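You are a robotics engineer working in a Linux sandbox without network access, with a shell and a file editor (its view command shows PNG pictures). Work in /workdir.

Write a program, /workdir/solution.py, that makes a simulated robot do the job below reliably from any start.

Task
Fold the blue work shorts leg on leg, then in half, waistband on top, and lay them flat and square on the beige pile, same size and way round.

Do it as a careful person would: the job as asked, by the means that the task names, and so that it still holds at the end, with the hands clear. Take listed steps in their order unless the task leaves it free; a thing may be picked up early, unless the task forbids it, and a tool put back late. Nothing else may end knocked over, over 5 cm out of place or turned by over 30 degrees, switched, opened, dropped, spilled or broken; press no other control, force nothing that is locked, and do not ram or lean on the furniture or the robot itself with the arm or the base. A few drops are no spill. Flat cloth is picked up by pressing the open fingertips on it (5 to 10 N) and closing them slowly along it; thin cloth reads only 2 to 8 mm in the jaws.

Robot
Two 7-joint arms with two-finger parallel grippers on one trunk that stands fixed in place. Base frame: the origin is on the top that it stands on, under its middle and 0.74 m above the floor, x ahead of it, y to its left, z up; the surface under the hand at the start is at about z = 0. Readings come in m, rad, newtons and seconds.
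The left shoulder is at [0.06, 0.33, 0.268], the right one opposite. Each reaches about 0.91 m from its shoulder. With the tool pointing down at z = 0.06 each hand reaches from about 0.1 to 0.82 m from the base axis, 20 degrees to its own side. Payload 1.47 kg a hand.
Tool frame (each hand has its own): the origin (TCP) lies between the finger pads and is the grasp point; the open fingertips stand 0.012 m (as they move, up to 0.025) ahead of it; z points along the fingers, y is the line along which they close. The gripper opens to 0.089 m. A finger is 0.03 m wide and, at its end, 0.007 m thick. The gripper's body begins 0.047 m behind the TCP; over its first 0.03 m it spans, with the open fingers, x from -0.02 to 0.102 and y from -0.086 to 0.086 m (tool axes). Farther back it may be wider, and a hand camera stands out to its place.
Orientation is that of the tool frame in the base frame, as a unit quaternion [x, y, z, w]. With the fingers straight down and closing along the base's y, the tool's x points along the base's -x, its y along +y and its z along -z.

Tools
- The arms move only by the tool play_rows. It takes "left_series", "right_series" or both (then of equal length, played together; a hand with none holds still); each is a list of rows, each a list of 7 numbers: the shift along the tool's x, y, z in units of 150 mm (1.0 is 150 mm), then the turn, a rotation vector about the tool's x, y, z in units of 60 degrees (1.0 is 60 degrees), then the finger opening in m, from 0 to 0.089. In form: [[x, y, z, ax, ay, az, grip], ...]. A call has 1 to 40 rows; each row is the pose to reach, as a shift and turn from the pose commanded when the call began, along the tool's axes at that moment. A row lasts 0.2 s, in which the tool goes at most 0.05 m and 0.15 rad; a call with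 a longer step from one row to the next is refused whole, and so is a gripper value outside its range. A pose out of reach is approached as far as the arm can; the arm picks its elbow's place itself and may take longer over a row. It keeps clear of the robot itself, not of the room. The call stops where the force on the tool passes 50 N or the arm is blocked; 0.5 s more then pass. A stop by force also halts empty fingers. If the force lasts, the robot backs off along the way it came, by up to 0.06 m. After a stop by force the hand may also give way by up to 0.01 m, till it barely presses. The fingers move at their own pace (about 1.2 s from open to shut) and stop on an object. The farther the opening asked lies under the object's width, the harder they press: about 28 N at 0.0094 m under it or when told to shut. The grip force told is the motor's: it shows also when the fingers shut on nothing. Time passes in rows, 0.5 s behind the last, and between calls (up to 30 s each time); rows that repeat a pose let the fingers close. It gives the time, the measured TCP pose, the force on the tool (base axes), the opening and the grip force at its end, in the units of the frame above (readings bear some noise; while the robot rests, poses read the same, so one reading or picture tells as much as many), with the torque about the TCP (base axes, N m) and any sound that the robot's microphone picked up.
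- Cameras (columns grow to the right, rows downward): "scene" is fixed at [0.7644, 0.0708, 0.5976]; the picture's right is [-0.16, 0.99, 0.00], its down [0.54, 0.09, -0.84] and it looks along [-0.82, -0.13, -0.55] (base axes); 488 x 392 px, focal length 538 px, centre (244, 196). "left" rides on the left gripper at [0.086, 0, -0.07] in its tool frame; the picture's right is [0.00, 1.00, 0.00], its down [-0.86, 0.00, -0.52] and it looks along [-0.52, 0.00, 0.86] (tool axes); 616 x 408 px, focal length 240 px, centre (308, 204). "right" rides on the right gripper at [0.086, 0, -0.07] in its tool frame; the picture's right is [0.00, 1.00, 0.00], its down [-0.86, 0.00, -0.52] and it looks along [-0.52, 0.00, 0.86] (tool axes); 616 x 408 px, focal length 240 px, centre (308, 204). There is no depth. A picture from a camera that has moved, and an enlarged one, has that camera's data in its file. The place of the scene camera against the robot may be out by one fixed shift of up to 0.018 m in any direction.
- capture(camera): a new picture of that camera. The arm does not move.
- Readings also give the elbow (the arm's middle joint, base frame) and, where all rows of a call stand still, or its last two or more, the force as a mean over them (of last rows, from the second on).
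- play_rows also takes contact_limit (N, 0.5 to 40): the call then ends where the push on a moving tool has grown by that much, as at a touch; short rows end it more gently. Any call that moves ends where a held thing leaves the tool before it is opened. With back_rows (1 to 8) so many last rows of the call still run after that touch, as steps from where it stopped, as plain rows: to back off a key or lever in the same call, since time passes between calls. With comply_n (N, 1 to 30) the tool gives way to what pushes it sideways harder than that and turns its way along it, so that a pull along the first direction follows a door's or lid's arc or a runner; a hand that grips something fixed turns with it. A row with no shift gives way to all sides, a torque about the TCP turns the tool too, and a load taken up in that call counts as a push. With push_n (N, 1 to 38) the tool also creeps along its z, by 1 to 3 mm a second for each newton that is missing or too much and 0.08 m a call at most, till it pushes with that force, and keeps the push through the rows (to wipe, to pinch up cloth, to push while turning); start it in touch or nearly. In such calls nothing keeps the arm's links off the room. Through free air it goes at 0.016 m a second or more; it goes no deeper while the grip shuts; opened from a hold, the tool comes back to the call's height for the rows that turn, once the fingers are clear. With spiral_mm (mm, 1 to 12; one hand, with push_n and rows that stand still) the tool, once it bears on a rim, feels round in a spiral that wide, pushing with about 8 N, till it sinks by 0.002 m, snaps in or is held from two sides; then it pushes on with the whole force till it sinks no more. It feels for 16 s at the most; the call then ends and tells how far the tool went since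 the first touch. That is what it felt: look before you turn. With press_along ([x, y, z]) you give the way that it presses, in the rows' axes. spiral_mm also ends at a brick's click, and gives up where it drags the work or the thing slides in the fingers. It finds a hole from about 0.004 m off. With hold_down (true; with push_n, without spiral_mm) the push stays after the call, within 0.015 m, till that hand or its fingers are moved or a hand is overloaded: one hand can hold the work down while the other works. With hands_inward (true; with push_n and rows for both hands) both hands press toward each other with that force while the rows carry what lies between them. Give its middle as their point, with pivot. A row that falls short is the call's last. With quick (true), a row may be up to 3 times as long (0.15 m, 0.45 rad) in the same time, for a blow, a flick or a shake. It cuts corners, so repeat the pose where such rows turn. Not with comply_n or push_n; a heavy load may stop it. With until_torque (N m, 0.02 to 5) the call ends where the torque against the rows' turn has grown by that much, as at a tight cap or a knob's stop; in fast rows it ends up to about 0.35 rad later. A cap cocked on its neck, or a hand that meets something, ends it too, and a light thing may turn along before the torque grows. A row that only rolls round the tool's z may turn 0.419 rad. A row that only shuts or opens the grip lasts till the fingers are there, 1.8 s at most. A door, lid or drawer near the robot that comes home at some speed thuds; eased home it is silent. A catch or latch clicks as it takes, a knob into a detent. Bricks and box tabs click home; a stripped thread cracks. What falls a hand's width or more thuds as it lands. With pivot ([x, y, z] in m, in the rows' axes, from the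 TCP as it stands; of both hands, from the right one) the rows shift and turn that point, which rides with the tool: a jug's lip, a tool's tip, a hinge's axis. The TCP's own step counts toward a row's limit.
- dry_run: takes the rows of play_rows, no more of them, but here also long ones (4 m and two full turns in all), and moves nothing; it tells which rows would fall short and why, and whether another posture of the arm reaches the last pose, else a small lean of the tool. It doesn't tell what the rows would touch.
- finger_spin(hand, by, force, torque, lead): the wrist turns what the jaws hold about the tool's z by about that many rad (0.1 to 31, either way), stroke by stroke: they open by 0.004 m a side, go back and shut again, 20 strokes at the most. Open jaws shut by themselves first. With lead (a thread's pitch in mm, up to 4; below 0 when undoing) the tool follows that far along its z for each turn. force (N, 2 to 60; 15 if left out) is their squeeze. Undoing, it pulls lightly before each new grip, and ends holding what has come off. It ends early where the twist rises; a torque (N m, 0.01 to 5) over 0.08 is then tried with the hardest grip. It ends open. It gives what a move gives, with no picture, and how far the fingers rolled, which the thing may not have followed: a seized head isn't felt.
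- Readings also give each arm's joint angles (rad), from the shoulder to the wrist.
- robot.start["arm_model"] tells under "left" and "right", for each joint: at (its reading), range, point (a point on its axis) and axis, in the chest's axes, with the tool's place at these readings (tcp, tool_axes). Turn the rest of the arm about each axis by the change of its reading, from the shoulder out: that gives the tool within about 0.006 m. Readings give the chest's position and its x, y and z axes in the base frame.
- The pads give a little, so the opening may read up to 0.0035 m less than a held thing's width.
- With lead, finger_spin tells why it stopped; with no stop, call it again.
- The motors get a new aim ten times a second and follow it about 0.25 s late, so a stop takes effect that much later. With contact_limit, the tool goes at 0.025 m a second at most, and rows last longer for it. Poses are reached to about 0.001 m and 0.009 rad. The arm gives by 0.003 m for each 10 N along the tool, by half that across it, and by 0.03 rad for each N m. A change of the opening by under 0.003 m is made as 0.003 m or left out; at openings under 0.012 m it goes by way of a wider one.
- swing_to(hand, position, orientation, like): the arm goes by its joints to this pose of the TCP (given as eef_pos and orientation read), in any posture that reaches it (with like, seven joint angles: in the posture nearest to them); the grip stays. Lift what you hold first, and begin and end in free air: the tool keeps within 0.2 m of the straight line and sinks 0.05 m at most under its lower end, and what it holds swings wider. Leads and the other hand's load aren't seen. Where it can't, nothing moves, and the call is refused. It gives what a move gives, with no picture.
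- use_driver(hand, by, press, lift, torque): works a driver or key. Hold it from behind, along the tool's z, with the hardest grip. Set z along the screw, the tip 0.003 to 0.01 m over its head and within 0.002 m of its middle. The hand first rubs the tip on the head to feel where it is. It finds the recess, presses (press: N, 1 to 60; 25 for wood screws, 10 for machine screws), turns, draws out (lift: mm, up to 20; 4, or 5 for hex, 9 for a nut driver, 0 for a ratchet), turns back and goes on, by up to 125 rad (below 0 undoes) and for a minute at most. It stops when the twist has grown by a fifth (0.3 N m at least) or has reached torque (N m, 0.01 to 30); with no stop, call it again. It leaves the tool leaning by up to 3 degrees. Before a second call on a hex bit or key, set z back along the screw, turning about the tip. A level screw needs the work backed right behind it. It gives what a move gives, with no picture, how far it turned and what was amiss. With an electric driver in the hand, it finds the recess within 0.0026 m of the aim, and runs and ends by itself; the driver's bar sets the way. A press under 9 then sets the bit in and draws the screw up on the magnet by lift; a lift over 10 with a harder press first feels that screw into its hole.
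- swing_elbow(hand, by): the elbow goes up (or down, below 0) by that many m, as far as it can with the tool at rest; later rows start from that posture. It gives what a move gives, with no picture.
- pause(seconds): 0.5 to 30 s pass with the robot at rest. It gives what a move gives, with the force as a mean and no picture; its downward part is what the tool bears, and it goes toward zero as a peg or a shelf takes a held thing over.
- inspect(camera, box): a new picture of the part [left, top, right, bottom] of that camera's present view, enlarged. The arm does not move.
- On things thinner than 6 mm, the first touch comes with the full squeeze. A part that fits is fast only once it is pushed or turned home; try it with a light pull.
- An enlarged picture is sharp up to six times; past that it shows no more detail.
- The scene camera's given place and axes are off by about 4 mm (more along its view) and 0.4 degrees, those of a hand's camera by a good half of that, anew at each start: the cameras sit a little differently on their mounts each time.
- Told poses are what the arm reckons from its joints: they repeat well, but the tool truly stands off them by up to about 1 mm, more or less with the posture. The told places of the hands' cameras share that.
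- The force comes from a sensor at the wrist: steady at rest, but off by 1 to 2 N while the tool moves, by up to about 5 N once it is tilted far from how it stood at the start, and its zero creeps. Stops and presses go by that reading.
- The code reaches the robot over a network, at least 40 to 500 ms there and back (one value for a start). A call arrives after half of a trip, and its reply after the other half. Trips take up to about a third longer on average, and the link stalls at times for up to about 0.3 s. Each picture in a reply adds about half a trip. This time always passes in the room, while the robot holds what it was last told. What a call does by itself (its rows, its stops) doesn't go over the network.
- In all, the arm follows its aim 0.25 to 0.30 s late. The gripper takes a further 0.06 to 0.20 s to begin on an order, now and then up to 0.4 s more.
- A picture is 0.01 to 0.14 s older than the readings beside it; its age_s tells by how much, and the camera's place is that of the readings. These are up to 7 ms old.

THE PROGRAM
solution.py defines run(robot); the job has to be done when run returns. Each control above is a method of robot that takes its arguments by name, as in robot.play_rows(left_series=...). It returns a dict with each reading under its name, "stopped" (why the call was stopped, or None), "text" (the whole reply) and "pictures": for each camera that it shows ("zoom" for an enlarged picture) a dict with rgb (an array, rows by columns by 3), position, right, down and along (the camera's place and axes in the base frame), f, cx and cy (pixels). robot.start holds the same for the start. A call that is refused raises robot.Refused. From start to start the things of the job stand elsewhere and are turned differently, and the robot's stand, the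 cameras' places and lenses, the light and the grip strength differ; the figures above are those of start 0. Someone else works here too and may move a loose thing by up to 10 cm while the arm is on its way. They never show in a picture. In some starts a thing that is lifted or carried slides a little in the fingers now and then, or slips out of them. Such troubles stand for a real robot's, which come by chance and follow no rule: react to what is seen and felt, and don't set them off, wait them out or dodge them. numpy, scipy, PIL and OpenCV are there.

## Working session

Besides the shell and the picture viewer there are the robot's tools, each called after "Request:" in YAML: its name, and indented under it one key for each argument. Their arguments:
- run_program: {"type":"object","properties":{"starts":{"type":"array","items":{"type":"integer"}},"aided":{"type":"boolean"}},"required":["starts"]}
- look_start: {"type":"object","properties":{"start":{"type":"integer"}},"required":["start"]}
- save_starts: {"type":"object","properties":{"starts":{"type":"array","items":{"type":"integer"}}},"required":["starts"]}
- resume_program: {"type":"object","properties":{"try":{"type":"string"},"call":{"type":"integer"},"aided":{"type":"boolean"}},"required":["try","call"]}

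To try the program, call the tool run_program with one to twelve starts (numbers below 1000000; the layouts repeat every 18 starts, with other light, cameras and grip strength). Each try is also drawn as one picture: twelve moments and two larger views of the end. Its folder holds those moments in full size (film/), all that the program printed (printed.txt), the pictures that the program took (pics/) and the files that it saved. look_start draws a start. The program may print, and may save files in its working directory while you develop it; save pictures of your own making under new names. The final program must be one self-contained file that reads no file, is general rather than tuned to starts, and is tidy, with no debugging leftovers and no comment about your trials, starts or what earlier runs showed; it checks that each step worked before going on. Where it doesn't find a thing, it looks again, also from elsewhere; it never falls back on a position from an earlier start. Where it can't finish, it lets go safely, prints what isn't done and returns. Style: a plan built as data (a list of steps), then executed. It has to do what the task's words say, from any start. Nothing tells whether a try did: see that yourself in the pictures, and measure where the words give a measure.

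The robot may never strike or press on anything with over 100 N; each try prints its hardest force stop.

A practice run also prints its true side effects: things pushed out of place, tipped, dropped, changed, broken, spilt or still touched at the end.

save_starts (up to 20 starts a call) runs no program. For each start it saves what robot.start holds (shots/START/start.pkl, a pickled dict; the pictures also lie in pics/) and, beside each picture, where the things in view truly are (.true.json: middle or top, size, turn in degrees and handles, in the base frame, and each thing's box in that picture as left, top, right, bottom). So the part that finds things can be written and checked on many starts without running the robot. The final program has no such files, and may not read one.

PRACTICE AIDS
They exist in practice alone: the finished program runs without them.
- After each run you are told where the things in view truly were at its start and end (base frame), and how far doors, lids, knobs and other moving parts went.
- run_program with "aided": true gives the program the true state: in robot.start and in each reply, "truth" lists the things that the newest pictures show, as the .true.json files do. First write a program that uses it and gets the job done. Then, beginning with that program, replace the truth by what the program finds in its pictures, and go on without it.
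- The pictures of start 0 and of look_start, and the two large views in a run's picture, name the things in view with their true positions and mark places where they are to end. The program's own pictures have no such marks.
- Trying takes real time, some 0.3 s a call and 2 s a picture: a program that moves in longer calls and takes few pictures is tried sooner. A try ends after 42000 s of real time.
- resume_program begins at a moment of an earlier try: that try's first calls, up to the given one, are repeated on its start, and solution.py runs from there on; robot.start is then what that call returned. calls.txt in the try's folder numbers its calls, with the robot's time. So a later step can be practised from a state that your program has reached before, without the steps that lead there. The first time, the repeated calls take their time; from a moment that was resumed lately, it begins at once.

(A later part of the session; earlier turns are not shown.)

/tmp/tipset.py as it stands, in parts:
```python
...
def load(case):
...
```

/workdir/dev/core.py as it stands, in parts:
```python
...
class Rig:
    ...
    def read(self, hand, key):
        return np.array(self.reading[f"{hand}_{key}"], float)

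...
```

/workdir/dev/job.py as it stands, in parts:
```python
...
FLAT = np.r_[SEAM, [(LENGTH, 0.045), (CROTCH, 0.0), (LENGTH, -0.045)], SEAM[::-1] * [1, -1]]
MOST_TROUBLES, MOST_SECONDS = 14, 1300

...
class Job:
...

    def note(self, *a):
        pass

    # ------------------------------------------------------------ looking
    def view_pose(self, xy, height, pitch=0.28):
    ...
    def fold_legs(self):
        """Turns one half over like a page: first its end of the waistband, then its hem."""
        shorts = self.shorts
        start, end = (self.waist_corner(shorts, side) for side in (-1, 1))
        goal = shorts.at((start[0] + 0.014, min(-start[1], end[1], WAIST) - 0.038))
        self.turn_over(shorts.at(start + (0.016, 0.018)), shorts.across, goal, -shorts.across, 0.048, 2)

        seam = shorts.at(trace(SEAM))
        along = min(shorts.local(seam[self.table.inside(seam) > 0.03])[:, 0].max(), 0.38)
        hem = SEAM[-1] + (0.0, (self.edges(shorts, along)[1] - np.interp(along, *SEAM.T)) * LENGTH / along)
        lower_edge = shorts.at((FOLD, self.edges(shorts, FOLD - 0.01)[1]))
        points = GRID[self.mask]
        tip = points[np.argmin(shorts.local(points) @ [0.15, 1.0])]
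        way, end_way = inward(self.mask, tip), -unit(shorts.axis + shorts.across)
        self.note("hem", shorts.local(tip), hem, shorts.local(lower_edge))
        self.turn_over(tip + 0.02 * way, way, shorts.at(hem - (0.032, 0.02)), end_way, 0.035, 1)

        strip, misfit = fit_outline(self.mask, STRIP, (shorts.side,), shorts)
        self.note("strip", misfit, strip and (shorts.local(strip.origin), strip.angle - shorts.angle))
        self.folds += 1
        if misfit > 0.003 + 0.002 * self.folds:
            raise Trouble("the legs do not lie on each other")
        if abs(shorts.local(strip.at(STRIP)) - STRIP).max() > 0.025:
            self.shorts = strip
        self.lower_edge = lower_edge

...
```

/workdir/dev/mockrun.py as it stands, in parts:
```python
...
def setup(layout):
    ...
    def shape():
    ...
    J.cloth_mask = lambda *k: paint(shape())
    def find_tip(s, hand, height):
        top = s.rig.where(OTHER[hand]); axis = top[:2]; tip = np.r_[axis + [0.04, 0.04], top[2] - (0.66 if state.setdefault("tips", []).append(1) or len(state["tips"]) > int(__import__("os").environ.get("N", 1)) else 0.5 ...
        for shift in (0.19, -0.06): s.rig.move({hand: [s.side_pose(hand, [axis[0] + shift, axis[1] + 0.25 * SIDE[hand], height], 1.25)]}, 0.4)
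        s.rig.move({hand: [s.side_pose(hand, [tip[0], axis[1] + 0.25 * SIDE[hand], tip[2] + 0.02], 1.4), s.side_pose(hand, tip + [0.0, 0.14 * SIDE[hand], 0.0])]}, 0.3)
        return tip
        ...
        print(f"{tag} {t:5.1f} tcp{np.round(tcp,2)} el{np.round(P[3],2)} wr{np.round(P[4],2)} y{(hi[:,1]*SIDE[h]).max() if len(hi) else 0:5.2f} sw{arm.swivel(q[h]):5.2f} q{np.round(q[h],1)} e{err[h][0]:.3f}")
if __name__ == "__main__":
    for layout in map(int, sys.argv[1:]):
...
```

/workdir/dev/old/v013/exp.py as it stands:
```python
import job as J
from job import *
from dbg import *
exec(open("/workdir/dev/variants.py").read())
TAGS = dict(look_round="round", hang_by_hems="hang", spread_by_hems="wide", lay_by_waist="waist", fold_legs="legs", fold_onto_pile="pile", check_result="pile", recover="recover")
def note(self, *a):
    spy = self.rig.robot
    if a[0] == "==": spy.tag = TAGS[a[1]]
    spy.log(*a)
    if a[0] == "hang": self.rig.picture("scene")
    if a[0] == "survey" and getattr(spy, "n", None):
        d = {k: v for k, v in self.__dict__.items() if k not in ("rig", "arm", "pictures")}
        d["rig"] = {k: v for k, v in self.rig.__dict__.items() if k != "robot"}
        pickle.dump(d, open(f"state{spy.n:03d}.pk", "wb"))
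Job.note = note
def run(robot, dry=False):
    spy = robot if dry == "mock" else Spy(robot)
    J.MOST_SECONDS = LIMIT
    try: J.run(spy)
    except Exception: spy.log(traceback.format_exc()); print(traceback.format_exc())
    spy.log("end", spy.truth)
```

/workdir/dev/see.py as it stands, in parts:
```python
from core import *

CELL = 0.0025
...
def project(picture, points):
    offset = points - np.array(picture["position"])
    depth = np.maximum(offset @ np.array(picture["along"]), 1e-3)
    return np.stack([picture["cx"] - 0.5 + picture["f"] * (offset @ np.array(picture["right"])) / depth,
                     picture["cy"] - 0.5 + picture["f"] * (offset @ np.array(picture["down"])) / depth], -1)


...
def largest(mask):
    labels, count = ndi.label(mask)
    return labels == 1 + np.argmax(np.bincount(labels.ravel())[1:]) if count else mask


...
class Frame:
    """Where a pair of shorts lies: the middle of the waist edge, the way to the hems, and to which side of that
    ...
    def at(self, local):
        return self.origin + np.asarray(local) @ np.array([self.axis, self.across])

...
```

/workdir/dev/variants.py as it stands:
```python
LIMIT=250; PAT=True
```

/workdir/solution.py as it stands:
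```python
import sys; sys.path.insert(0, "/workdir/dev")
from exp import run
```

```bash
cd /workdir; ls runs/020_start231 | grep -v "^s[0-9]\|^state"; ls runs/020_start231/pics | tail -8; cat runs/020_start231/pics/$(ls runs/020_start231/pics | grep json | tail -1); tail -5 runs/020_start231/calls.txt | cut -c1-300; cat runs/020_start231/printed.txt; ls runs/020_start231/film; cat dev/zoom.py; cat dev/tops.py
```

```text
calls.txt
film
film.png
log.txt
pics
printed.txt
solution.py
139_right.json
139_right.png
140_left.json
140_left.png
153_right.json
153_right.png
154_left.json
154_left.png
{"position": [0.3921, 0.1271, 0.4693], "right": [0.0021, -1.0, -0.0003], "down": [-0.9482, -0.0021, 0.3178], "along": [-0.3178, -0.0003, -0.9482], "f": 240.1, "cx": 308.0, "cy": 204.0, "age_s": 0.043}120 249.2 s play_rows
121 250.4 s play_rows
122 252.5 s swing_to
123 252.7 s capture
124 253.0 s capture
0 s: find the pile and the shorts
16 s: unfold the shorts in the air
75 s: spread them with the waistband flat
105 s: lay them flat by the waistband
152 s: fold leg on leg
198 s: fold them in half and lay them on the pile
226 s: check that they lie square on the pile
Done: the shorts lie folded on the pile.
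00_0s.png
01_24s.png
02_42s.png
03_60s.png
04_82s.png
05_102s.png
06_125s.png
07_141s.png
08_169s.png
09_199s.png
10_225s.png
11_253s.png
import sys,glob,pickle,json; sys.path.insert(0,'/workdir/dev')
from see import *
# usage: zoom.py height half cols file... : top views about the cloth, in the pile's true frame when it lies on the pile
z,half,cols=float(sys.argv[1]),float(sys.argv[2]),int(sys.argv[3]); ims=[]; N=int(min(650,1950/cols))
for f in sum((sorted(glob.glob('/workdir/runs/'+g+'*.pkl')) for g in sys.argv[4:]),[]):
    p=pickle.load(open(f,'rb')); d=f.rsplit('/',1)[0]
    truth=list(p.get('truth') or [])
    for g in sorted(glob.glob(d+'/s*.pkl'))[::-1]:
        if any('beige' in t['name'] for t in truth) and any('blue' in t['name'] for t in truth): break
        if g<=f or z>0.02: truth+=pickle.load(open(g,'rb')).get('truth') or []
    P=[t for t in truth if 'beige' in t['name'] and t['centre'][2]>0.02]; B=[t for t in truth if 'blue' in t['name']]
    if z>0.02 and not P: P=[t for g in glob.glob(f"/workdir/shots/{int(d.split('start')[1].split('_')[0])%18}/pics/*.true.json") for t in json.load(open(g))['things'] if 'beige' in t['name'] and t['centre'][2]>0.02]
    if z>0.02: F=Frame(P[0]['centre'][:2],math.radians(P[0]['yaw']-90))
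    elif B: F=Frame(B[0]['centre'][:2],0.0)
    else:
        W=colours(p)[0]; m=largest(from_above(p,W,z)<-0.45); F=Frame(GRID[m].mean(0),0.0)
    r=2*half/N; u=half-r*np.arange(N); W=F.at(np.stack(np.meshgrid(u,u,indexing='ij'),-1))
    px=project(p,np.dstack([W,np.full(W.shape[:2],z)])).astype(np.float32)
    im=cv2.remap(np.asarray(p['rgb']),px,None,cv2.INTER_CUBIC); im=np.clip(im*(210/np.percentile(im[...,2],90)),0,255).astype(np.uint8)
    pix=lambda q:((half-F.local(np.array(q)))/r)[...,::-1].astype(np.int32)
    if z>0.02: cv2.polylines(im,[pix(F.at(np.array([[1,1],[1,-1],[-1,-1],[-1,1]])*[0.139,0.1585]))],True,(255,0,0),1)
    if B:
        for c,n in zip(B[0]['own_corners']+[B[0]['neck']],'HHWWN'): cv2.circle(im,tuple(map(int,pix(c))),2,(255,0,0),-1); cv2.putText(im,n,tuple(map(int,pix(c))),0,0.5,(255,255,0),1)
        if z>0.02: cv2.polylines(im,[pix(B[0]['corners'])],True,(0,255,0),1); print(f,'corners',np.round(F.local(np.array(B[0]['corners'])),3).tolist(),'top',B[0]['top_z'],'open',B[0]['lies_open'],[k for k in B[0]])
    cv2.putText(im,f.split('runs/')[1][:-4],(4,16),0,0.5,(255,0,0),2); ims.append(im)
ims+=[0*ims[0]]*(-len(ims)%cols)
cv2.imwrite('/tmp/m.png',np.vstack([np.hstack(ims[i:i+cols]) for i in range(0,len(ims),cols)])[...,::-1])
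import sys, glob, os
sys.path.insert(0, "/workdir/dev")
from base import *
# usage: tops.py run pattern [res] [starts]: top views (one row a start) with true corners marked
res = float(sys.argv[3]) if len(sys.argv) > 3 else 0.0025
X, Y = (0.0, 0.72), eval(os.environ.get("YR", "(-0.55, 0.4)"))
rows = []
for d in sorted(glob.glob(f"/workdir/runs/{sys.argv[1]}*"), key=lambda d: int(d.split("start")[-1].split("_")[0])):
    if len(sys.argv) > 4 and d.split("start")[-1] not in sys.argv[4].split(","): continue
    row = []
    for f in sorted(sum((glob.glob(f"{d}/s*{p}*.pkl") for p in sys.argv[2].split(",")), [])):
        p = pickle.load(open(f, "rb"))
        if "scene" in f or (os.environ.get("FREE") and p["position"][2] < 0.6): continue
        im = np.clip(ortho(p, 0.01, X, Y, res) * 1.3, 0, 255).astype(np.uint8)
        for t in p.get("truth") or []:
            if "blue" in t["name"]:
                for c, n in zip(t["own_corners"] + [t["neck"]], ["H", "H", "W", "W", "N"]):
                    q = (int((Y[1] - c[1]) / res), int((X[1] - c[0]) / res))
                    cv2.circle(im, q, 2, (255, 0, 0), -1); cv2.putText(im, n, (q[0] + 3, q[1]), 0, 0.4, (255, 255, 0), 1)
        cv2.putText(im, d.split("start")[-1] + " " + os.path.basename(f)[:-4], (4, 16), 0, 0.5, (255, 0, 0), 2)
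        row.append(im)
    if row: rows.append(row)
cols = int(os.environ.get("COLS", 0))
if cols:
    al = sum(rows, []); rows = [al[i:i + cols] for i in range(0, len(al), cols)]
n = max(map(len, rows))
save("/tmp/m.png", np.vstack([np.hstack(r + [0 * r[0]] * (n - len(r))) for r in rows]))
```

```bash
cd /workdir; sed -i 's/if misfit > 0.003 + 0.002 \* self.folds:/if misfit > 0.004 + 0.001 * self.folds:/; s/MOST_TROUBLES, MOST_SECONDS = 14, 1300/MOST_TROUBLES, MOST_SECONDS = 14, 1000/' dev/job.py
sed -i 's/def find_tip(s, hand, height):/def find_tip(s, hand, height=0.33):/' dev/mockrun.py
echo "LIMIT=700; PAT=False" > dev/variants.py
cat > dev/build.py <<'E'
import re
HEAD = '''"""Folds the blue shorts leg on leg and then in half, and lays them square on the beige pile.

The shorts are hung up and taken by their lowest corner until the hands hold both hems. They are spread out by the
hems, laid flat by the waistband, folded like a page, lifted at the second fold and drawn onto the pile. The hand
cameras check each stage, and after any trouble the job goes on from the latest step that the cloth's state allows.
"""
'''
core, see, job = (open(f"/workdir/dev/{n}.py").read() for n in ("core", "see", "job"))
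see, job = see.replace("from core import *\n", ""), job.replace("from see import *\n", "")
job = job.replace("    def note(self, *a):\n        pass\n\n", "")
job = re.sub(r"^ *(self|job)\.note\(.*\n", "", job, flags=re.M)
def split(text):
    k = re.search(r"^(def|class) ", text, flags=re.M).start()
    return text[:k].strip("\n"), text[k:].strip("\n")
parts = [split(t) for t in (core, see, job)]
rule = lambda t: "# " + "=" * 60 + " " + t + "\n"
text = HEAD + "\n\n".join(p[0] for p in parts) + "\n\n\n" + "\n\n\n".join(rule(t) + p[1] for t, p in zip(("moving", "seeing", "the job"), parts)) + "\n"
assert "note" not in text
open("/workdir/solution.py", "w").write(text)
E
cp solution.py dev/wrapper.py.txt; cat dev/kin.py | sed -n 1,70p
```

```text
"""kinematic stand-in for the robot: least-norm tracking of rows"""
import sys, pickle, math
sys.path.insert(0, "/workdir/dev")
import numpy as np
from scipy.spatial.transform import Rotation as Rot
from base import Chain, HANDS
class Refused(Exception): pass
def track(ch, q, p, R, n=4):
    for it in range(n):
        pe, Re, P, A = ch.fk(q)
        e = np.r_[p - pe, 0.3 * Rot.from_matrix(R @ Re.T).as_rotvec()]
        J = np.r_[np.cross(A, pe - P).T, 0.3 * A.T]
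        dq = J.T @ np.linalg.solve(J @ J.T + 1e-4 * np.eye(6), e)
        q = np.clip(q + dq * min(1, 0.2 / max(abs(dq).max(), 1e-9)), ch.range[:, 0], ch.range[:, 1])
        if np.linalg.norm(e) < 5e-4: break
    pe, Re, P, A = ch.fk(q)
    return q, np.linalg.norm(np.r_[p - pe, 0.3 * Rot.from_matrix(R @ Re.T).as_rotvec()])
class Mock:
    Refused = Refused
    def __init__(s, layout):
        s.start = pickle.load(open(f"/workdir/shots/{layout}/start.pkl", "rb"))
        s.ch = {h: Chain(s.start, h) for h in HANDS}
        s.q = {h: np.array(s.start[h + "_joint angles"]) for h in HANDS}
        s.w = {h: 0.089 for h in HANDS}
        s.t = 0; s.trace = []; s.tag = ""
    def reply(s):
        r = dict(stopped=None, text="", t=round(s.t, 1), pictures={})
        for h in HANDS:
            p, R, P, A = s.ch[h].fk(s.q[h])
            r.update({h + "_eef_pos": list(p), h + "_orientation": list(Rot.from_matrix(R).as_quat()), h + "_wrist_force": [0, 0, 0], h + "_width": max(s.w[h], 0.007),
                      h + "_grip_force": 0, h + "_joint angles": list(s.q[h]), h + "_elbow": list(P[3])})
        return r
    def play_rows(s, left_series=None, right_series=None, quick=False, **kw):
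        ser = {h: v for h, v in (("left", left_series), ("right", right_series)) if v}
        assert len({len(v) for v in ser.values()}) == 1
        n = len(next(iter(ser.values()))); assert 1 <= n <= 40
        base = {h: s.ch[h].fk(s.q[h])[:2] for h in ser}; prev = dict(base); k = 3 if quick else 1
        for i in range(n):
            err = {}
            for h, v in ser.items():
                p0, R0 = base[h]; r = np.array(v[i])
                p = p0 + R0 @ r[:3] * 0.15; R = R0 @ Rot.from_rotvec(r[3:6] * math.pi / 3).as_matrix()
                d = Rot.from_matrix(prev[h][1].T @ R).as_rotvec()
                if np.linalg.norm(p - prev[h][0]) > 0.05 * k or np.linalg.norm(d) > 0.15 * k: raise Refused(f"step too long {h} {i}")
                assert 0 <= r[6] <= 0.089
                q0 = s.q[h]
                for f in (0.5, 1): s.q[h], e = track(s.ch[h], s.q[h], prev[h][0] + f * (p - prev[h][0]), prev[h][1] @ Rot.from_rotvec(f * d).as_matrix())
                err[h] = (e, abs(s.q[h] - q0).max())
                prev[h] = (p, R); s.w[h] = r[6]
            s.t += 0.2; s.trace.append((s.tag, s.t, dict(s.q), err))
        s.t += 0.8
        return s.reply()
    def swing_to(s, hand, position, orientation, like):
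        q0 = s.q[hand]
        q, e = track(s.ch[hand], np.array(like), np.array(position), Rot.from_quat(orientation).as_matrix(), 30)
        for f in np.linspace(0.1, 1, 10):
            s.q[hand] = q0 + f * (q - q0); s.trace.append((s.tag, s.t, dict(s.q), {hand: (e, 0)}))
        s.t += 3
        return s.reply()
    def swing_elbow(s, hand, by):
        from core import Arm, as_pose
        a = Arm(s.start, hand); q = s.q[hand]; tcp, tool, P, A = a.forward(q); pose = as_pose(tcp, tool, 0); z = P[3, 2] + by
        sw = a.swivel(q); d = 0.02 * np.sign(sw) * (1 if by < 0 else -1)
        for i in range(100):
            sw += d; q = a.solve(q, pose, sw)[0]
            if (a.forward(q)[2][3, 2] - z) * by >= 0 or abs(sw) < 0.02: break
        s.q[hand] = q; s.t += 2; s.swings = getattr(s, "swings", []) + [(s.tag, round(by, 3))]
        return s.reply()
    def pause(s, seconds): s.t += seconds; return s.reply()
```

```bash
cd /workdir; (N=2 python3 /tmp/clear.py 0 2 4 7 2>&1 | grep -v "^place" | cut -c1-250 > /tmp/c1.txt &) ; N=2 python3 /tmp/clear.py 1 3 12 17 2>&1 | grep -v "^place" | cut -c1-250; sleep 5; cat /tmp/c1.txt; python3 dev/build.py; python3 -m pyflakes solution.py 2>&1 | head; python3 -c "import solution"; wc -l solution.py; sed -n 1,50p solution.py
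```

```text
LAYOUT 1 set() t 186 ['place 0.5900571789711545 [ 0.19 -0.18] 0.0', 'place 0.397081361697581 [ 0.25 -0.14] 0.17453292519943295', 'Done: the shorts lie folded on the pile.'] swings 0
   l round r0.203@13 p0.14 e0.000 q0.1 | hang r0.186@29 p0.23 e0.000 q0.2 | wide r0.203@83 p0.21 e0.000 q0.5 | waist r0.203@111 p0.19 e0.000 q0.6 | legs r0.153@153 p0.30 e0.000 q-0.2 | pile r0.115@173 p0.25 e0.000 q0.3
   r round r0.716@10 p0.22 e0.000 q-0.3 | hang r0.616@25 p0.24 e0.000 q0.4 | wide r0.690@67 p0.29 e0.000 q0.4 | waist r0.689@114 p0.29 e0.000 q0.4 | legs r0.465@156 p0.19 e0.000 q1.1 | pile r0.346@173 p0.15 e0.000 q0.9
LAYOUT 3 {'left'} t 207 ['place 0.7000000000000002 [ 0.15 -0.27] 0.0', 'place 0.3514030692193527 [ 0.28 -0.27] 0.08726646259971647', 'Done: the shorts lie folded on the pile.'] swings 11
   l round r0.066@1 p0.14 e0.000 q0.1 | hang r0.128@28 p0.10 e0.000 q-0.4 | wide r0.110@92 p0.12 e0.000 q-0.4 | waist r0.110@127 p0.08 e0.000 q-0.4 | legs r0.110@169 p0.15 e0.000 q-0.7 | pile r0.093@190 p0.15 e0.000 q-0.4
   r round r0.495@7 p0.09 e0.000 q-0.7 | hang r0.535@13 p0.24 e0.000 q0.5 | wide r0.639@95 p0.26 e0.000 q0.4 | waist r0.622@130 p0.29 e0.000 q0.5 | legs r0.419@172 p0.26 e0.000 q1.0 | pile r0.359@190 p0.18 e0.000 q0.5
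LAYOUT 12 {'left'} t 199 ['place 0.6930019019385026 [ 0.19 -0.18] 0.0', 'place 0.38524463708890166 [ 0.28 -0.17] 0.0', 'Done: the shorts lie folded on the pile.'] swings 7
   l round r0.155@10 p0.14 e0.000 q0.2 | hang r0.145@28 p0.11 e0.000 q-0.3 | wide r0.155@92 p0.14 e0.000 q-0.4 | waist r0.155@121 p0.11 e0.000 q-0.4 | legs r0.155@163 p0.14 e0.000 q-0.7 | pile r0.129@184 p0.12 e0.000 q-0.3
   r round r0.621@7 p0.22 e0.000 q-0.4 | hang r0.567@22 p0.24 e0.000 q0.5 | wide r0.645@76 p0.27 e0.000 q0.4 | waist r0.650@124 p0.32 e0.000 q0.5 | legs r0.463@166 p0.24 e0.000 q1.1 | pile r0.296@183 p0.17 e0.000 q0.9
LAYOUT 17 {'left'} t 210 ['place 0.6999999999999871 [ 0.15 -0.29] 0.0', 'place 0.3210054309732223 [ 0.31 -0.21] 0.0', 'Done: the shorts lie folded on the pile.'] swings 10
   l round r0.066@1 p0.14 e0.000 q0.1 | hang r0.128@28 p0.10 e0.000 q-0.4 | wide r0.106@91 p0.11 e0.000 q-0.4 | waist r0.106@124 p0.11 e0.000 q-0.4 | legs r0.106@147 p0.15 e0.000 q-0.7 | pile r0.101@194 p0.14 e0.000 q-0.4
   r round r0.521@7 p0.22 e0.000 q-0.4 | hang r0.534@13 p0.24 e0.000 q0.5 | wide r0.642@90 p0.26 e0.000 q0.4 | waist r0.584@127 p0.31 e0.000 q0.4 | legs r0.417@176 p0.26 e0.000 q1.1 | pile r0.355@194 p0.16 e0.000 q0.4
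LAYOUT 0 set() t 178 ['place 0.5704942195516445 [0.24 0.1 ] 0.0', 'place 0.21814704336410537 [0.58 0.1 ] 3.2288591161895095', 'Done: the shorts lie folded on the pile.'] swings 0
   l round r0.781@0 p0.22 e0.000 q-0.5 | hang r0.703@18 p0.24 e0.000 q0.4 | wide r0.716@60 p0.30 e0.000 q0.4 | waist r0.728@106 p0.29 e0.000 q0.6 | legs r0.490@148 p0.16 e0.000 q1.0 | pile r0.442@164 p0.16 e0.000 q0.7
   r round r0.211@3 p0.22 e0.000 q-0.5 | hang r0.224@22 p0.23 e0.000 q0.3 | wide r0.252@75 p0.23 e0.000 q0.5 | waist r0.252@103 p0.21 e0.000 q0.8 | legs r0.195@145 p0.29 e0.000 q-0.2 | pile r0.150@164 p0.18 e0.000 q-0.1
LAYOUT 2 set() t 187 ['place -0.3194082719140373 [0.16 0.16] -0.08726646259971647', 'place 0.16187659371283053 [0.24 0.03] -0.6108652381980153', 'Done: the shorts lie folded on the pile.'] swings 0
   l round r0.229@14 p0.14 e0.000 q0.2 | hang r0.129@30 p0.25 e0.000 q0.2 | wide r0.076@75 p0.24 e0.000 q-0.1 | waist r0.229@111 p0.29 e0.000 q0.6 | legs r0.212@117 p0.31 e0.000 q-0.3 | pile r0.172@173 p0.31 e0.000 q0.6
   r round r0.604@11 p0.22 e0.000 q-0.3 | hang r0.501@27 p0.24 e0.000 q0.2 | wide r0.467@75 p0.20 e0.000 q0.3 | waist r0.499@90 p0.15 e0.000 q0.4 | legs r0.315@157 p0.16 e0.000 q1.1 | pile r0.344@184 p0.16 e0.000 q0.9
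LAYOUT 4 {'left'} t 202 ['place 0.6464803674323552 [ 0.15 -0.23] 0.0', 'place 0.36721721910255956 [ 0.28 -0.2 ] 0.0', 'Done: the shorts lie folded on the pile.'] swings 9
   l round r0.159@1 p0.14 e0.000 q0.1 | hang r0.189@28 p0.10 e0.000 q-0.3 | wide r0.205@89 p0.10 e0.000 q-0.6 | waist r0.205@123 p0.10 e0.000 q-0.4 | legs r0.198@146 p0.15 e0.000 q-0.7 | pile r0.137@186 p0.13 e0.000 q-0.3
   r round r0.621@7 p0.20 e0.000 q-0.5 | hang r0.630@13 p0.24 e0.000 q0.6 | wide r0.692@74 p0.24 e0.000 q0.3 | waist r0.676@126 p0.33 e0.000 q0.5 | legs r0.490@168 p0.24 e0.000 q1.1 | pile r0.361@186 p0.14 e0.000 q0.4
LAYOUT 7 {'left'} t 209 ['place 0.7000000000000002 [ 0.15 -0.32] 0.0', 'place 0.23773125370503678 [ 0.25 -0.27] 0.0', 'Done: the shorts lie folded on the pile.'] swings 12
   l round r0.040@1 p0.14 e0.000 q0.1 | hang r0.100@28 p0.10 e0.000 q-0.4 | wide r0.080@91 p0.09 e0.000 q-0.5 | waist r0.078@127 p0.08 e0.000 q-0.4 | legs r0.080@169 p0.16 e0.000 q-0.7 | pile r0.077@197 p0.12 e0.000 q-0.4
   r round r0.476@7 p0.22 e0.000 q-0.3 | hang r0.493@13 p0.23 e0.000 q0.5 | wide r0.605@90 p0.26 e0.000 q0.4 | waist r0.587@126 p0.28 e0.000 q0.3 | legs r0.392@172 p0.25 e0.000 q1.0 | pile r0.372@193 p0.16 e0.000 q0.6
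python3.13: No module named pyflakes
1089 solution.py
"""Folds the blue shorts leg on leg and then in half, and lays them square on the beige pile.

The shorts are hung up and taken by their lowest corner until the hands hold both hems. They are spread out by the
hems, laid flat by the waistband, folded like a page, lifted at the second fold and drawn onto the pile. The hand
cameras check each stage, and after any trouble the job goes on from the latest step that the cloth's state allows.
"""
import math
from contextlib import suppress

import cv2
import numpy as np
from scipy import ndimage as ndi
from scipy.optimize import least_squares
from scipy.spatial.transform import Rotation as Rot

HANDS = ("left", "right")
OTHER = {"left": "right", "right": "left"}
SIDE = {"left": 1.0, "right": -1.0}
OPEN = 0.089
DOWN = np.diag([-1.0, 1.0, -1.0])
MAST = np.array([-0.02, 0.0])
HEADROOM = 0.6

CELL = 0.0025
GRID = np.stack(np.meshgrid(np.arange(-0.2, 0.9, CELL), np.arange(-0.9, 0.9, CELL), indexing="ij"), -1)
PILE_TOP = 0.032
SEAM = np.array([(0, 0.187), (0.04, 0.187), (0.10, 0.217), (0.16, 0.244), (0.22, 0.263), (0.28, 0.275), (0.465, 0.295)])
LENGTH, CROTCH, FOLD = 0.47, 0.29, 0.267
HIPS = np.r_[SEAM[4::-1], SEAM[:5] * [1, -1]]
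STRIP = np.r_[SEAM[5::-1], [(0, 0), (CROTCH - 0.03, 0)]]
FOLDED = np.array([(0, 0), (FOLD, 0), (FOLD, 0.275), (0.075, 0.29), (0.075, 0.205), (0.04, 0.187), (0, 0.187), (0, 0)])
POSTS = [((0.06, 0.33), 0.07), ((0.06, -0.33), 0.07), (MAST, 0.05)]

TIPS = 0.025
LAYER = 0.0016
CAMERA = np.array([0.086, 0.0, -0.07])
HANG = 0.86
WAIST = SEAM[0, 1]
FLAT = np.r_[SEAM, [(LENGTH, 0.045), (CROTCH, 0.0), (LENGTH, -0.045)], SEAM[::-1] * [1, -1]]
MOST_TROUBLES, MOST_SECONDS = 14, 1000


# ============================================================ moving
class Trouble(Exception):
    """A step did not work out."""


def unit(v):
    v = np.asarray(v, float)
    return v / max(np.linalg.norm(v), 1e-9)
```

```bash
cd /workdir; cat > /tmp/names.py <<'E'
import ast,builtins,sys,symtable
src=open('/workdir/solution.py').read()
sys.path.insert(0,'/workdir'); import solution as S
def walk(t):
    for s in t.get_symbols():
        if s.is_global() and s.is_referenced() and not hasattr(S,s.get_name()) and not hasattr(builtins,s.get_name()): print('undefined',s.get_name(),t.get_name())
        if t.get_type()=='function' and s.is_local() and s.is_assigned() and not s.is_referenced() and s.get_name()!='_' and not any(s.get_name() in c.get_identifiers() for c in t.get_children()): print('unused',s.get_name(),t.get_name())
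    for c in t.get_children(): walk(c)
walk(symtable.symtable(src,'s','exec'))
import re
for n in re.findall(r'^\s*def (\w+)',src,flags=re.M)+re.findall(r'^([A-Z_]+) =',src,flags=re.M):
    if len(re.findall(r'\b'+n+r'\b',src))<2: print('lonely',n)
print(max(map(len,src.split('\n'))))
E
python3 /tmp/names.py; mkdir -p dev/old/v021; cp dev/core.py dev/see.py dev/job.py solution.py dev/old/v021/
```

```text
unused axes play
unused ticks move
unused ticks trace
unused x find_pile
unused y find_pile
unused height find_pile
unused p survey
unused point pinch
unused yaw pinch
unused widths pinch
unused least pinch
unused apart put_down
unused score pick_up
unused line keep_turns
unused rig lay_by_waist
unused p let_go
lonely run
134
```

Request:
run_program:
  starts: [360,361,362,365,367,368,369,370,372,376,377,366]

```text
start 360: the program ran to its end; ended at 239 s after 126 calls; force stops 0; side effects: none; picture: runs/021_start360/film.png
truly, at the start (base frame, m): blue work shorts middle [0.244, -0.018, 0.027], its own corners (two of the hem, then the upper outer ends) [[0.284, -0.059, 0.002], [0.29, 0.065, 0.001], [0.288, 0.008, 0.013], [0.333, -0.027, 0.001]], the middle of its top edge [0.282, 0.12, 0.034], 24% lying open; folded beige work shorts middle [0.309, -0.406, 0.024], turned -91.0 degrees; folded beige work shorts middle [0.301, -0.406, 0.008], turned -94.0 degrees
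truly, at the end (base frame, m): blue work shorts middle [0.395, -0.048, 0.008], its own corners (two of the hem, then the upper outer ends) [[0.175, -0.198, 0.017], [0.184, -0.224, 0.006], [0.633, -0.081, 0.004], [0.604, -0.084, 0.029]], the middle of its top edge [0.613, 0.093, 0.021], 47% lying open; folded beige work shorts middle [0.309, -0.406, 0.024], turned -91.0 degrees; folded beige work shorts middle [0.301, -0.406, 0.008], turned -94.0 degrees; leaflet middle [0.802, -0.645, 0.133], turned 90.0 degrees
0 s: find the pile and the shorts
12 s: unfold the shorts in the air
63 s: spread them with the waistband flat
90 s: lay them flat by the waistband
trouble: the legs do not lie flat
133 s: lay them flat by the waistband
169 s: fold leg on leg
trouble: a hand fell short of its place
trouble: a hand fell short of its place
trouble: a hand fell short of its place
trouble: a hand fell short of its place
trouble: a hand fell short of its place
trouble: a hand fell short of its place
trouble: a hand fell short of its place
trouble: a hand fell short of its place
trouble: a hand fell short of its place
trouble: a hand fell short of its place
trouble: a hand fell short of its place
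trouble: a hand fell short of its place
trouble: a hand fell short of its place
trouble: a hand fell short of its place
Not done: fold leg on leg; fold them in half and lay them on the pile; check that they lie square on the pile

start 361: the program ran to its end; ended at 203 s after 95 calls; force stops 0; side effects: none; picture: runs/021_start361/film.png
truly, at the start (base frame, m): blue work shorts middle [0.359, -0.054, 0.027], its own corners (two of the hem, then the upper outer ends) [[0.335, -0.002, 0.001], [0.289, -0.118, 0.001], [0.31, -0.064, 0.013], [0.279, -0.017, 0.001]], the middle of its top edge [0.278, -0.172, 0.034], 24% lying open; folded beige work shorts middle [0.38, 0.378, 0.024], turned 85.0 degrees; folded beige work shorts middle [0.388, 0.373, 0.008], turned 82.0 degrees
truly, at the end (base frame, m): blue work shorts middle [0.396, 0.352, 0.041], its own corners (two of the hem, then the upper outer ends) [[0.368, 0.505, 0.033], [0.328, 0.522, 0.04], [0.253, 0.407, 0.046], [0.26, 0.425, 0.052]], the middle of its top edge [0.232, 0.246, 0.055], 31% lying open; folded beige work shorts middle [0.38, 0.378, 0.024], turned 85.0 degrees; folded beige work shorts middle [0.388, 0.373, 0.008], turned 82.0 degrees
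0 s: find the pile and the shorts
11 s: unfold the shorts in the air
62 s: spread them with the waistband flat
89 s: lay them flat by the waistband
128 s: fold leg on leg
172 s: fold them in half and lay them on the pile
196 s: check that they lie square on the pile
Done: the shorts lie folded on the pile.

start 362: the simulator could not run this start; take another

start 365: the program ran to its end; ended at 270 s after 119 calls; force stops 0; side effects: none; picture: runs/021_start365/film.png
truly, at the start (base frame, m): blue work shorts middle [0.255, -0.176, 0.027], its own corners (two of the hem, then the upper outer ends) [[0.216, -0.134, 0.002], [0.207, -0.258, 0.001], [0.21, -0.2, 0.013], [0.166, -0.165, 0.001]], the middle of its top edge [0.214, -0.313, 0.033], 24% lying open; folded beige work shorts middle [0.359, 0.24, 0.024], turned 100.0 degrees; folded beige work shorts middle [0.365, 0.236, 0.008], turned 98.0 degrees
truly, at the end (base frame, m): blue work shorts middle [0.372, 0.222, 0.043], its own corners (two of the hem, then the upper outer ends) [[0.303, 0.341, 0.034], [0.25, 0.369, 0.018], [0.224, 0.255, 0.05], [0.241, 0.253, 0.063]], the middle of its top edge [0.247, 0.083, 0.056], 30% lying open; folded beige work shorts middle [0.359, 0.24, 0.024], turned 100.0 degrees; folded beige work shorts middle [0.365, 0.236, 0.008], turned 98.0 degrees
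0 s: find the pile and the shorts
17 s: unfold the shorts in the air
99 s: spread them with the waistband flat
134 s: lay them flat by the waistband
180 s: fold leg on leg
233 s: fold them in half and lay them on the pile
263 s: check that they lie square on the pile
Done: the shorts lie folded on the pile.

start 367: the program ran to its end; ended at 238 s after 112 calls; force stops 0; side effects: none; picture: runs/021_start367/film.png
truly, at the start (base frame, m): blue work shorts middle [0.257, -0.231, 0.027], its own corners (two of the hem, then the upper outer ends) [[0.221, -0.186, 0.001], [0.205, -0.31, 0.001], [0.212, -0.252, 0.013], [0.17, -0.214, 0.001]], the middle of its top edge [0.208, -0.365, 0.033], 24% lying open; folded beige work shorts middle [0.32, 0.16, 0.024], turned 105.0 degrees; folded beige work shorts middle [0.328, 0.153, 0.008], turned 102.0 degrees
truly, at the end (base frame, m): blue work shorts middle [0.337, 0.146, 0.043], its own corners (two of the hem, then the upper outer ends) [[0.246, 0.282, 0.033], [0.215, 0.294, 0.037], [0.181, 0.154, 0.048], [0.193, 0.157, 0.055]], the middle of its top edge [0.231, -0.013, 0.059], 30% lying open; folded beige work shorts middle [0.32, 0.16, 0.024], turned 105.0 degrees; folded beige work shorts middle [0.328, 0.153, 0.008], turned 102.0 degrees
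truly, parts that move: lift winch crank turns from 0 (shut) to 360 (open) degrees: 0 at the start, 0 to 0 on the way, 0 at the end
0 s: find the pile and the shorts
15 s: unfold the shorts in the air
75 s: spread them with the waistband flat
104 s: lay them flat by the waistband
149 s: fold leg on leg
199 s: fold them in half and lay them on the pile
230 s: check that they lie square on the pile
Done: the shorts lie folded on the pile.

start 368: the program ran to its end; ended at 458 s after 228 calls; force stops 0; side effects: none; picture: runs/021_start368/film.png
truly, at the start (base frame, m): blue work shorts middle [0.331, -0.288, 0.027], its own corners (two of the hem, then the upper outer ends) [[0.288, -0.25, 0.002], [0.293, -0.375, 0.001], [0.29, -0.317, 0.013], [0.242, -0.287, 0.001]], the middle of its top edge [0.305, -0.429, 0.034], 24% lying open; folded beige work shorts middle [0.308, 0.163, 0.024], turned 83.0 degrees; folded beige work shorts middle [0.315, 0.155, 0.008], turned 81.0 degrees
truly, at the end (base frame, m): blue work shorts middle [0.322, 0.139, 0.042], its own corners (two of the hem, then the upper outer ends) [[0.246, 0.302, 0.039], [0.295, 0.297, 0.033], [0.197, 0.217, 0.056], [0.188, 0.199, 0.045]], the middle of its top edge [0.157, 0.043, 0.055], 31% lying open; folded beige work shorts middle [0.308, 0.163, 0.024], turned 83.0 degrees; folded beige work shorts middle [0.315, 0.155, 0.008], turned 81.0 degrees
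0 s: find the pile and the shorts
17 s: unfold the shorts in the air
76 s: spread them with the waistband flat
106 s: lay them flat by the waistband
156 s: fold leg on leg
trouble: the legs do not lie on each other
205 s: unfold the shorts in the air
238 s: spread them with the waistband flat
trouble: the waistband does not lie flat
267 s: unfold the shorts in the air
299 s: spread them with the waistband flat
329 s: lay them flat by the waistband
377 s: fold leg on leg
422 s: fold them in half and lay them on the pile
452 s: check that they lie square on the pile
Done: the shorts lie folded on the pile.

start 369: the program ran to its end; ended at 280 s after 135 calls; force stops 0; side effects: none; picture: runs/021_start369/film.png
truly, at the start (base frame, m): blue work shorts middle [0.316, -0.31, 0.027], its own corners (two of the hem, then the upper outer ends) [[0.29, -0.259, 0.002], [0.248, -0.376, 0.001], [0.267, -0.321, 0.013], [0.235, -0.275, 0.001]], the middle of its top edge [0.239, -0.43, 0.034], 24% lying open; folded beige work shorts middle [0.324, 0.163, 0.024], turned 106.0 degrees; folded beige work shorts middle [0.333, 0.155, 0.008], turned 104.0 degrees
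truly, at the end (base frame, m): blue work shorts middle [0.343, 0.144, 0.042], its own corners (two of the hem, then the upper outer ends) [[0.239, 0.271, 0.034], [0.219, 0.291, 0.047], [0.184, 0.141, 0.043], [0.206, 0.157, 0.061]], the middle of its top edge [0.247, -0.021, 0.057], 30% lying open; folded beige work shorts middle [0.324, 0.163, 0.024], turned 106.0 degrees; folded beige work shorts middle [0.333, 0.155, 0.008], turned 104.0 degrees
0 s: find the pile and the shorts
14 s: unfold the shorts in the air
73 s: spread them with the waistband flat
101 s: lay them flat by the waistband
trouble: the legs do not lie flat
149 s: lay them flat by the waistband
192 s: fold leg on leg
241 s: fold them in half and lay them on the pile
272 s: check that they lie square on the pile
Done: the shorts lie folded on the pile.

start 370: the program ran to its end; ended at 220 s after 105 calls; force stops 0; side effects: none; picture: runs/021_start370/film.png
truly, at the start (base frame, m): blue work shorts middle [0.273, -0.159, 0.027], its own corners (two of the hem, then the upper outer ends) [[0.243, -0.109, 0.002], [0.21, -0.229, 0.001], [0.225, -0.174, 0.013], [0.188, -0.13, 0.001]], the middle of its top edge [0.206, -0.284, 0.034], 24% lying open; folded beige work shorts middle [0.354, 0.248, 0.024], turned 74.0 degrees; folded beige work shorts middle [0.352, 0.236, 0.008], turned 71.0 degrees
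truly, at the end (base frame, m): blue work shorts middle [0.366, 0.22, 0.044], its own corners (two of the hem, then the upper outer ends) [[0.388, 0.368, 0.033], [0.334, 0.387, 0.058], [0.24, 0.31, 0.047], [0.228, 0.271, 0.053]], the middle of its top edge [0.188, 0.123, 0.039], 30% lying open; folded beige work shorts middle [0.354, 0.248, 0.024], turned 74.0 degrees; folded beige work shorts middle [0.352, 0.236, 0.008], turned 71.0 degrees
0 s: find the pile and the shorts
15 s: unfold the shorts in the air
71 s: spread them with the waistband flat
103 s: lay them flat by the waistband
145 s: fold leg on leg
189 s: fold them in half and lay them on the pile
214 s: check that they lie square on the pile
Done: the shorts lie folded on the pile.

start 372: the program ran to its end; ended at 259 s after 106 calls; force stops 0; side effects: none; picture: runs/021_start372/film.png
truly, at the start (base frame, m): blue work shorts middle [0.333, -0.112, 0.027], its own corners (two of the hem, then the upper outer ends) [[0.293, -0.07, 0.002], [0.286, -0.194, 0.001], [0.289, -0.137, 0.013], [0.244, -0.102, 0.001]], the middle of its top edge [0.293, -0.249, 0.034], 24% lying open
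truly, at the end (base frame, m): blue work shorts middle [0.384, 0.334, 0.042], its own corners (two of the hem, then the upper outer ends) [[0.319, 0.474, 0.033], [0.296, 0.496, 0.038], [0.228, 0.367, 0.046], [0.243, 0.386, 0.053]], the middle of its top edge [0.242, 0.208, 0.06], 31% lying open; folded beige work shorts middle [0.365, 0.359, 0.024], turned 95.0 degrees; folded beige work shorts middle [0.372, 0.358, 0.008], turned 92.0 degrees
0 s: find the pile and the shorts
17 s: unfold the shorts in the air
78 s: spread them with the waistband flat
118 s: lay them flat by the waistband
168 s: fold leg on leg
219 s: fold them in half and lay them on the pile
250 s: check that they lie square on the pile
Done: the shorts lie folded on the pile.

start 376: the program ran to its end; ended at 299 s after 129 calls; force stops 0; side effects: none; picture: runs/021_start376/film.png
truly, at the start (base frame, m): blue work shorts middle [0.286, -0.116, 0.027], its own corners (two of the hem, then the upper outer ends) [[0.238, -0.085, 0.002], [0.261, -0.207, 0.001], [0.249, -0.15, 0.013], [0.198, -0.127, 0.001]], the middle of its top edge [0.281, -0.258, 0.033], 24% lying open; folded beige work shorts middle [0.375, 0.363, 0.024], turned 80.0 degrees; folded beige work shorts middle [0.379, 0.354, 0.008], turned 78.0 degrees
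truly, at the end (base frame, m): blue work shorts middle [0.393, 0.335, 0.045], its own corners (two of the hem, then the upper outer ends) [[0.363, 0.478, 0.033], [0.336, 0.517, 0.033], [0.266, 0.42, 0.047], [0.287, 0.431, 0.046]], the middle of its top edge [0.22, 0.263, 0.055], 29% lying open; folded beige work shorts middle [0.376, 0.363, 0.024], turned 80.0 degrees; folded beige work shorts middle [0.379, 0.354, 0.008], turned 78.0 degrees
0 s: find the pile and the shorts
11 s: unfold the shorts in the air
62 s: spread them with the waistband flat
trouble: the waistband does not lie flat
91 s: unfold the shorts in the air
146 s: spread them with the waistband flat
171 s: lay them flat by the waistband
211 s: fold leg on leg
265 s: fold them in half and lay them on the pile
292 s: check that they lie square on the pile
Done: the shorts lie folded on the pile.

start 377: the program ran to its end; ended at 225 s after 110 calls; force stops 0; side effects: none; picture: runs/021_start377/film.png
truly, at the start (base frame, m): blue work shorts middle [0.34, -0.195, 0.027], its own corners (two of the hem, then the upper outer ends) [[0.29, -0.166, 0.002], [0.32, -0.287, 0.001], [0.306, -0.231, 0.013], [0.253, -0.211, 0.001]], the middle of its top edge [0.343, -0.337, 0.034], 24% lying open; folded beige work shorts middle [0.345, 0.181, 0.024], turned 89.0 degrees; folded beige work shorts middle [0.353, 0.18, 0.008], turned 86.0 degrees
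truly, at the end (base frame, m): blue work shorts middle [0.354, 0.16, 0.042], its own corners (two of the hem, then the upper outer ends) [[0.293, 0.291, 0.034], [0.264, 0.321, 0.04], [0.217, 0.224, 0.049], [0.224, 0.218, 0.06]], the middle of its top edge [0.207, 0.049, 0.057], 29% lying open; folded beige work shorts middle [0.345, 0.181, 0.024], turned 89.0 degrees; folded beige work shorts middle [0.353, 0.18, 0.008], turned 86.0 degrees
0 s: find the pile and the shorts
16 s: unfold the shorts in the air
73 s: spread them with the waistband flat
100 s: lay them flat by the waistband
142 s: fold leg on leg
192 s: fold them in half and lay them on the pile
219 s: check that they lie square on the pile
Done: the shorts lie folded on the pile.

start 366: the program ran to its end; ended at 645 s after 330 calls; force stops 0; side effects: none; picture: runs/021_start366/film.png
truly, at the start (base frame, m): blue work shorts middle [0.318, -0.282, 0.027], its own corners (two of the hem, then the upper outer ends) [[0.27, -0.25, 0.001], [0.291, -0.372, 0.001], [0.281, -0.315, 0.013], [0.23, -0.291, 0.001]], the middle of its top edge [0.31, -0.424, 0.034], 24% lying open; folded beige work shorts middle [0.357, 0.121, 0.024], turned 109.0 degrees; folded beige work shorts middle [0.368, 0.112, 0.008], turned 106.0 degrees
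truly, at the end (base frame, m): blue work shorts middle [0.379, 0.101, 0.042], its own corners (two of the hem, then the upper outer ends) [[0.249, 0.237, 0.04], [0.297, 0.224, 0.033], [0.229, 0.103, 0.065], [0.218, 0.095, 0.044]], the middle of its top edge [0.284, -0.072, 0.05], 30% lying open; folded beige work shorts middle [0.357, 0.121, 0.024], turned 109.0 degrees; folded beige work shorts middle [0.368, 0.112, 0.008], turned 106.0 degrees
0 s: find the pile and the shorts
16 s: unfold the shorts in the air
72 s: spread them with the waistband flat
99 s: lay them flat by the waistband
141 s: fold leg on leg
195 s: fold them in half and lay them on the pile
223 s: check that they lie square on the pile
trouble: an edge of the shorts is 2.1 cm off the pile's
232 s: unfold the shorts in the air
trouble: a hand fell short of its place
253 s: unfold the shorts in the air
288 s: spread them with the waistband flat
trouble: the waistband does not lie flat
319 s: unfold the shorts in the air
350 s: spread them with the waistband flat
376 s: lay them flat by the waistband
416 s: fold leg on leg
trouble: the legs do not lie on each other
467 s: unfold the shorts in the air
502 s: spread them with the waistband flat
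527 s: lay them flat by the waistband
565 s: fold leg on leg
610 s: fold them in half and lay them on the pile
637 s: check that they lie square on the pile
Done: the shorts lie folded on the pile.
```

```bash
cd /workdir; ls runs/021_start361/pics | head -60 | tr '\n' ' '; cat > dev/fin.py <<'E'
"""fin.py run: the last picture of the camera over the pile, from above in the pile's true frame (poses from /tmp/piles.json)"""
import sys,glob,json; sys.path.insert(0,'/workdir/dev')
from see import *
from PIL import Image
def pic(f):
    p=json.load(open(f[:-4]+'.json')); p['rgb']=np.array(Image.open(f).convert('RGB')); return p
PILES={0:(0.309,-0.406,-91),1:(0.38,0.378,85),5:(0.359,0.24,100),7:(0.32,0.16,105),8:(0.308,0.163,83),9:(0.324,0.163,106),10:(0.354,0.248,74),12:(0.365,0.359,95),16:(0.375,0.363,80),17:(0.345,0.181,89),6:(0.357,0.121,109)}
def true_pile(start):
    P=[t for g in glob.glob(f"/workdir/shots/{start%18}/pics/*.true.json") for t in json.load(open(g))['things'] if 'beige' in t['name'] and t['centre'][2]>0.02]
    x,y,a=(*P[0]['centre'][:2],P[0]['yaw']) if P else PILES[start%18]
    if start%18 in PILES: assert abs(np.array(PILES[start%18][:2])-(x,y)).max()<0.003
    return Frame((x,y),math.radians(a-90))
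if __name__=="__main__":
  ims=[]; N=480; half=0.21; z=0.045
  for d in sum((sorted(glob.glob('/workdir/runs/'+g+'*')) for g in sys.argv[1:]),[]):
    fs=sorted(glob.glob(d+'/pics/*.png'))
    if not fs: continue
    start=int(d.split('start')[1]); F=true_pile(start); p=pic(fs[-1])
    r=2*half/N; u=half-r*np.arange(N); L=np.stack(np.meshgrid(u,u,indexing='ij'),-1); W=F.at(L)
    px=project(p,np.dstack([W,np.full(W.shape[:2],z)])).astype(np.float32)
    im=cv2.remap(p['rgb'],px,None,cv2.INTER_CUBIC)
    w=np.log((im[...,0]+4.)/(im[...,2]+4.)); m=largest(ndi.binary_opening(w<np.percentile(w,70)-0.35,iterations=2)); e=np.percentile(L[m],[0.1,99.9],axis=0)
    print(start,'s',(e[:,0]-(-0.139,0.139)).round(3),'w',(e[:,1]-(-0.1585,0.1585)).round(3),'size',(e[1]-e[0]-(0.278,0.317)).round(3))
    im=np.clip(im*(210/np.percentile(im[...,2],90)),0,255).astype(np.uint8)
    pix=lambda q:((half-np.array(q))/r)[...,::-1].astype(np.int32)
    cv2.polylines(im,[pix(np.array([[1,1],[1,-1],[-1,-1],[-1,1]])*[0.139,0.1585])],True,(255,0,0),1)
    cv2.putText(im,d.split('/')[-1],(4,16),0,0.5,(255,0,0),2); ims.append(im)
  ims+=[0*ims[0]]*(-len(ims)%4)
  cv2.imwrite('/tmp/m.png',np.vstack([np.hstack(ims[i:i+4]) for i in range(0,len(ims),4)])[...,::-1])
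E
python3 dev/fin.py 021
```

```text
000_left.json 000_left.png 000_right.json 000_right.png 000_scene.json 000_scene.png 004_left.json 004_left.png 005_right.json 005_right.png 016_left.json 016_left.png 018_left.json 018_left.png 020_left.json 020_left.png 029_right.json 029_right.png 032_right.json 032_right.png 034_right.json 034_right.png 055_right.json 055_right.png 056_left.json 056_left.png 079_right.json 079_right.png 080_left.json 080_left.png 091_right.json 091_right.png 092_left.json 092_left.png 105_right.json 105_right.png 107_left.json 107_left.png 120_right.json 120_right.png 121_left.json 121_left.png 360 s [ 0.091 -0.023] w [-0.051 -0.322] size [-0.114 -0.271]
361 s [0.005 0.003] w [ 0.    -0.019] size [-0.002 -0.02 ]
362 s [0.077 0.071] w [-0.051 -0.303] size [-0.006 -0.252]
365 s [ 0.002 -0.011] w [ 0.008 -0.017] size [-0.013 -0.025]
366 s [ 0.003 -0.005] w [ 0.002 -0.018] size [-0.009 -0.02 ]
367 s [ 0.001 -0.01 ] w [ 0.012 -0.008] size [-0.01 -0.02]
368 s [ 0.005 -0.003] w [ 0.006 -0.019] size [-0.009 -0.026]
369 s [ 0.001 -0.009] w [ 0.001 -0.006] size [-0.009 -0.007]
370 s [0.01 0.  ] w [-0.014 -0.009] size [-0.01   0.005]
372 s [-0.    -0.003] w [-0.003 -0.021] size [-0.002 -0.019]
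376 s [0.004 0.008] w [-0.004 -0.02 ] size [ 0.004 -0.016]
377 s [ 0.004 -0.01 ] w [ 0.01  -0.018] size [-0.014 -0.027]
```

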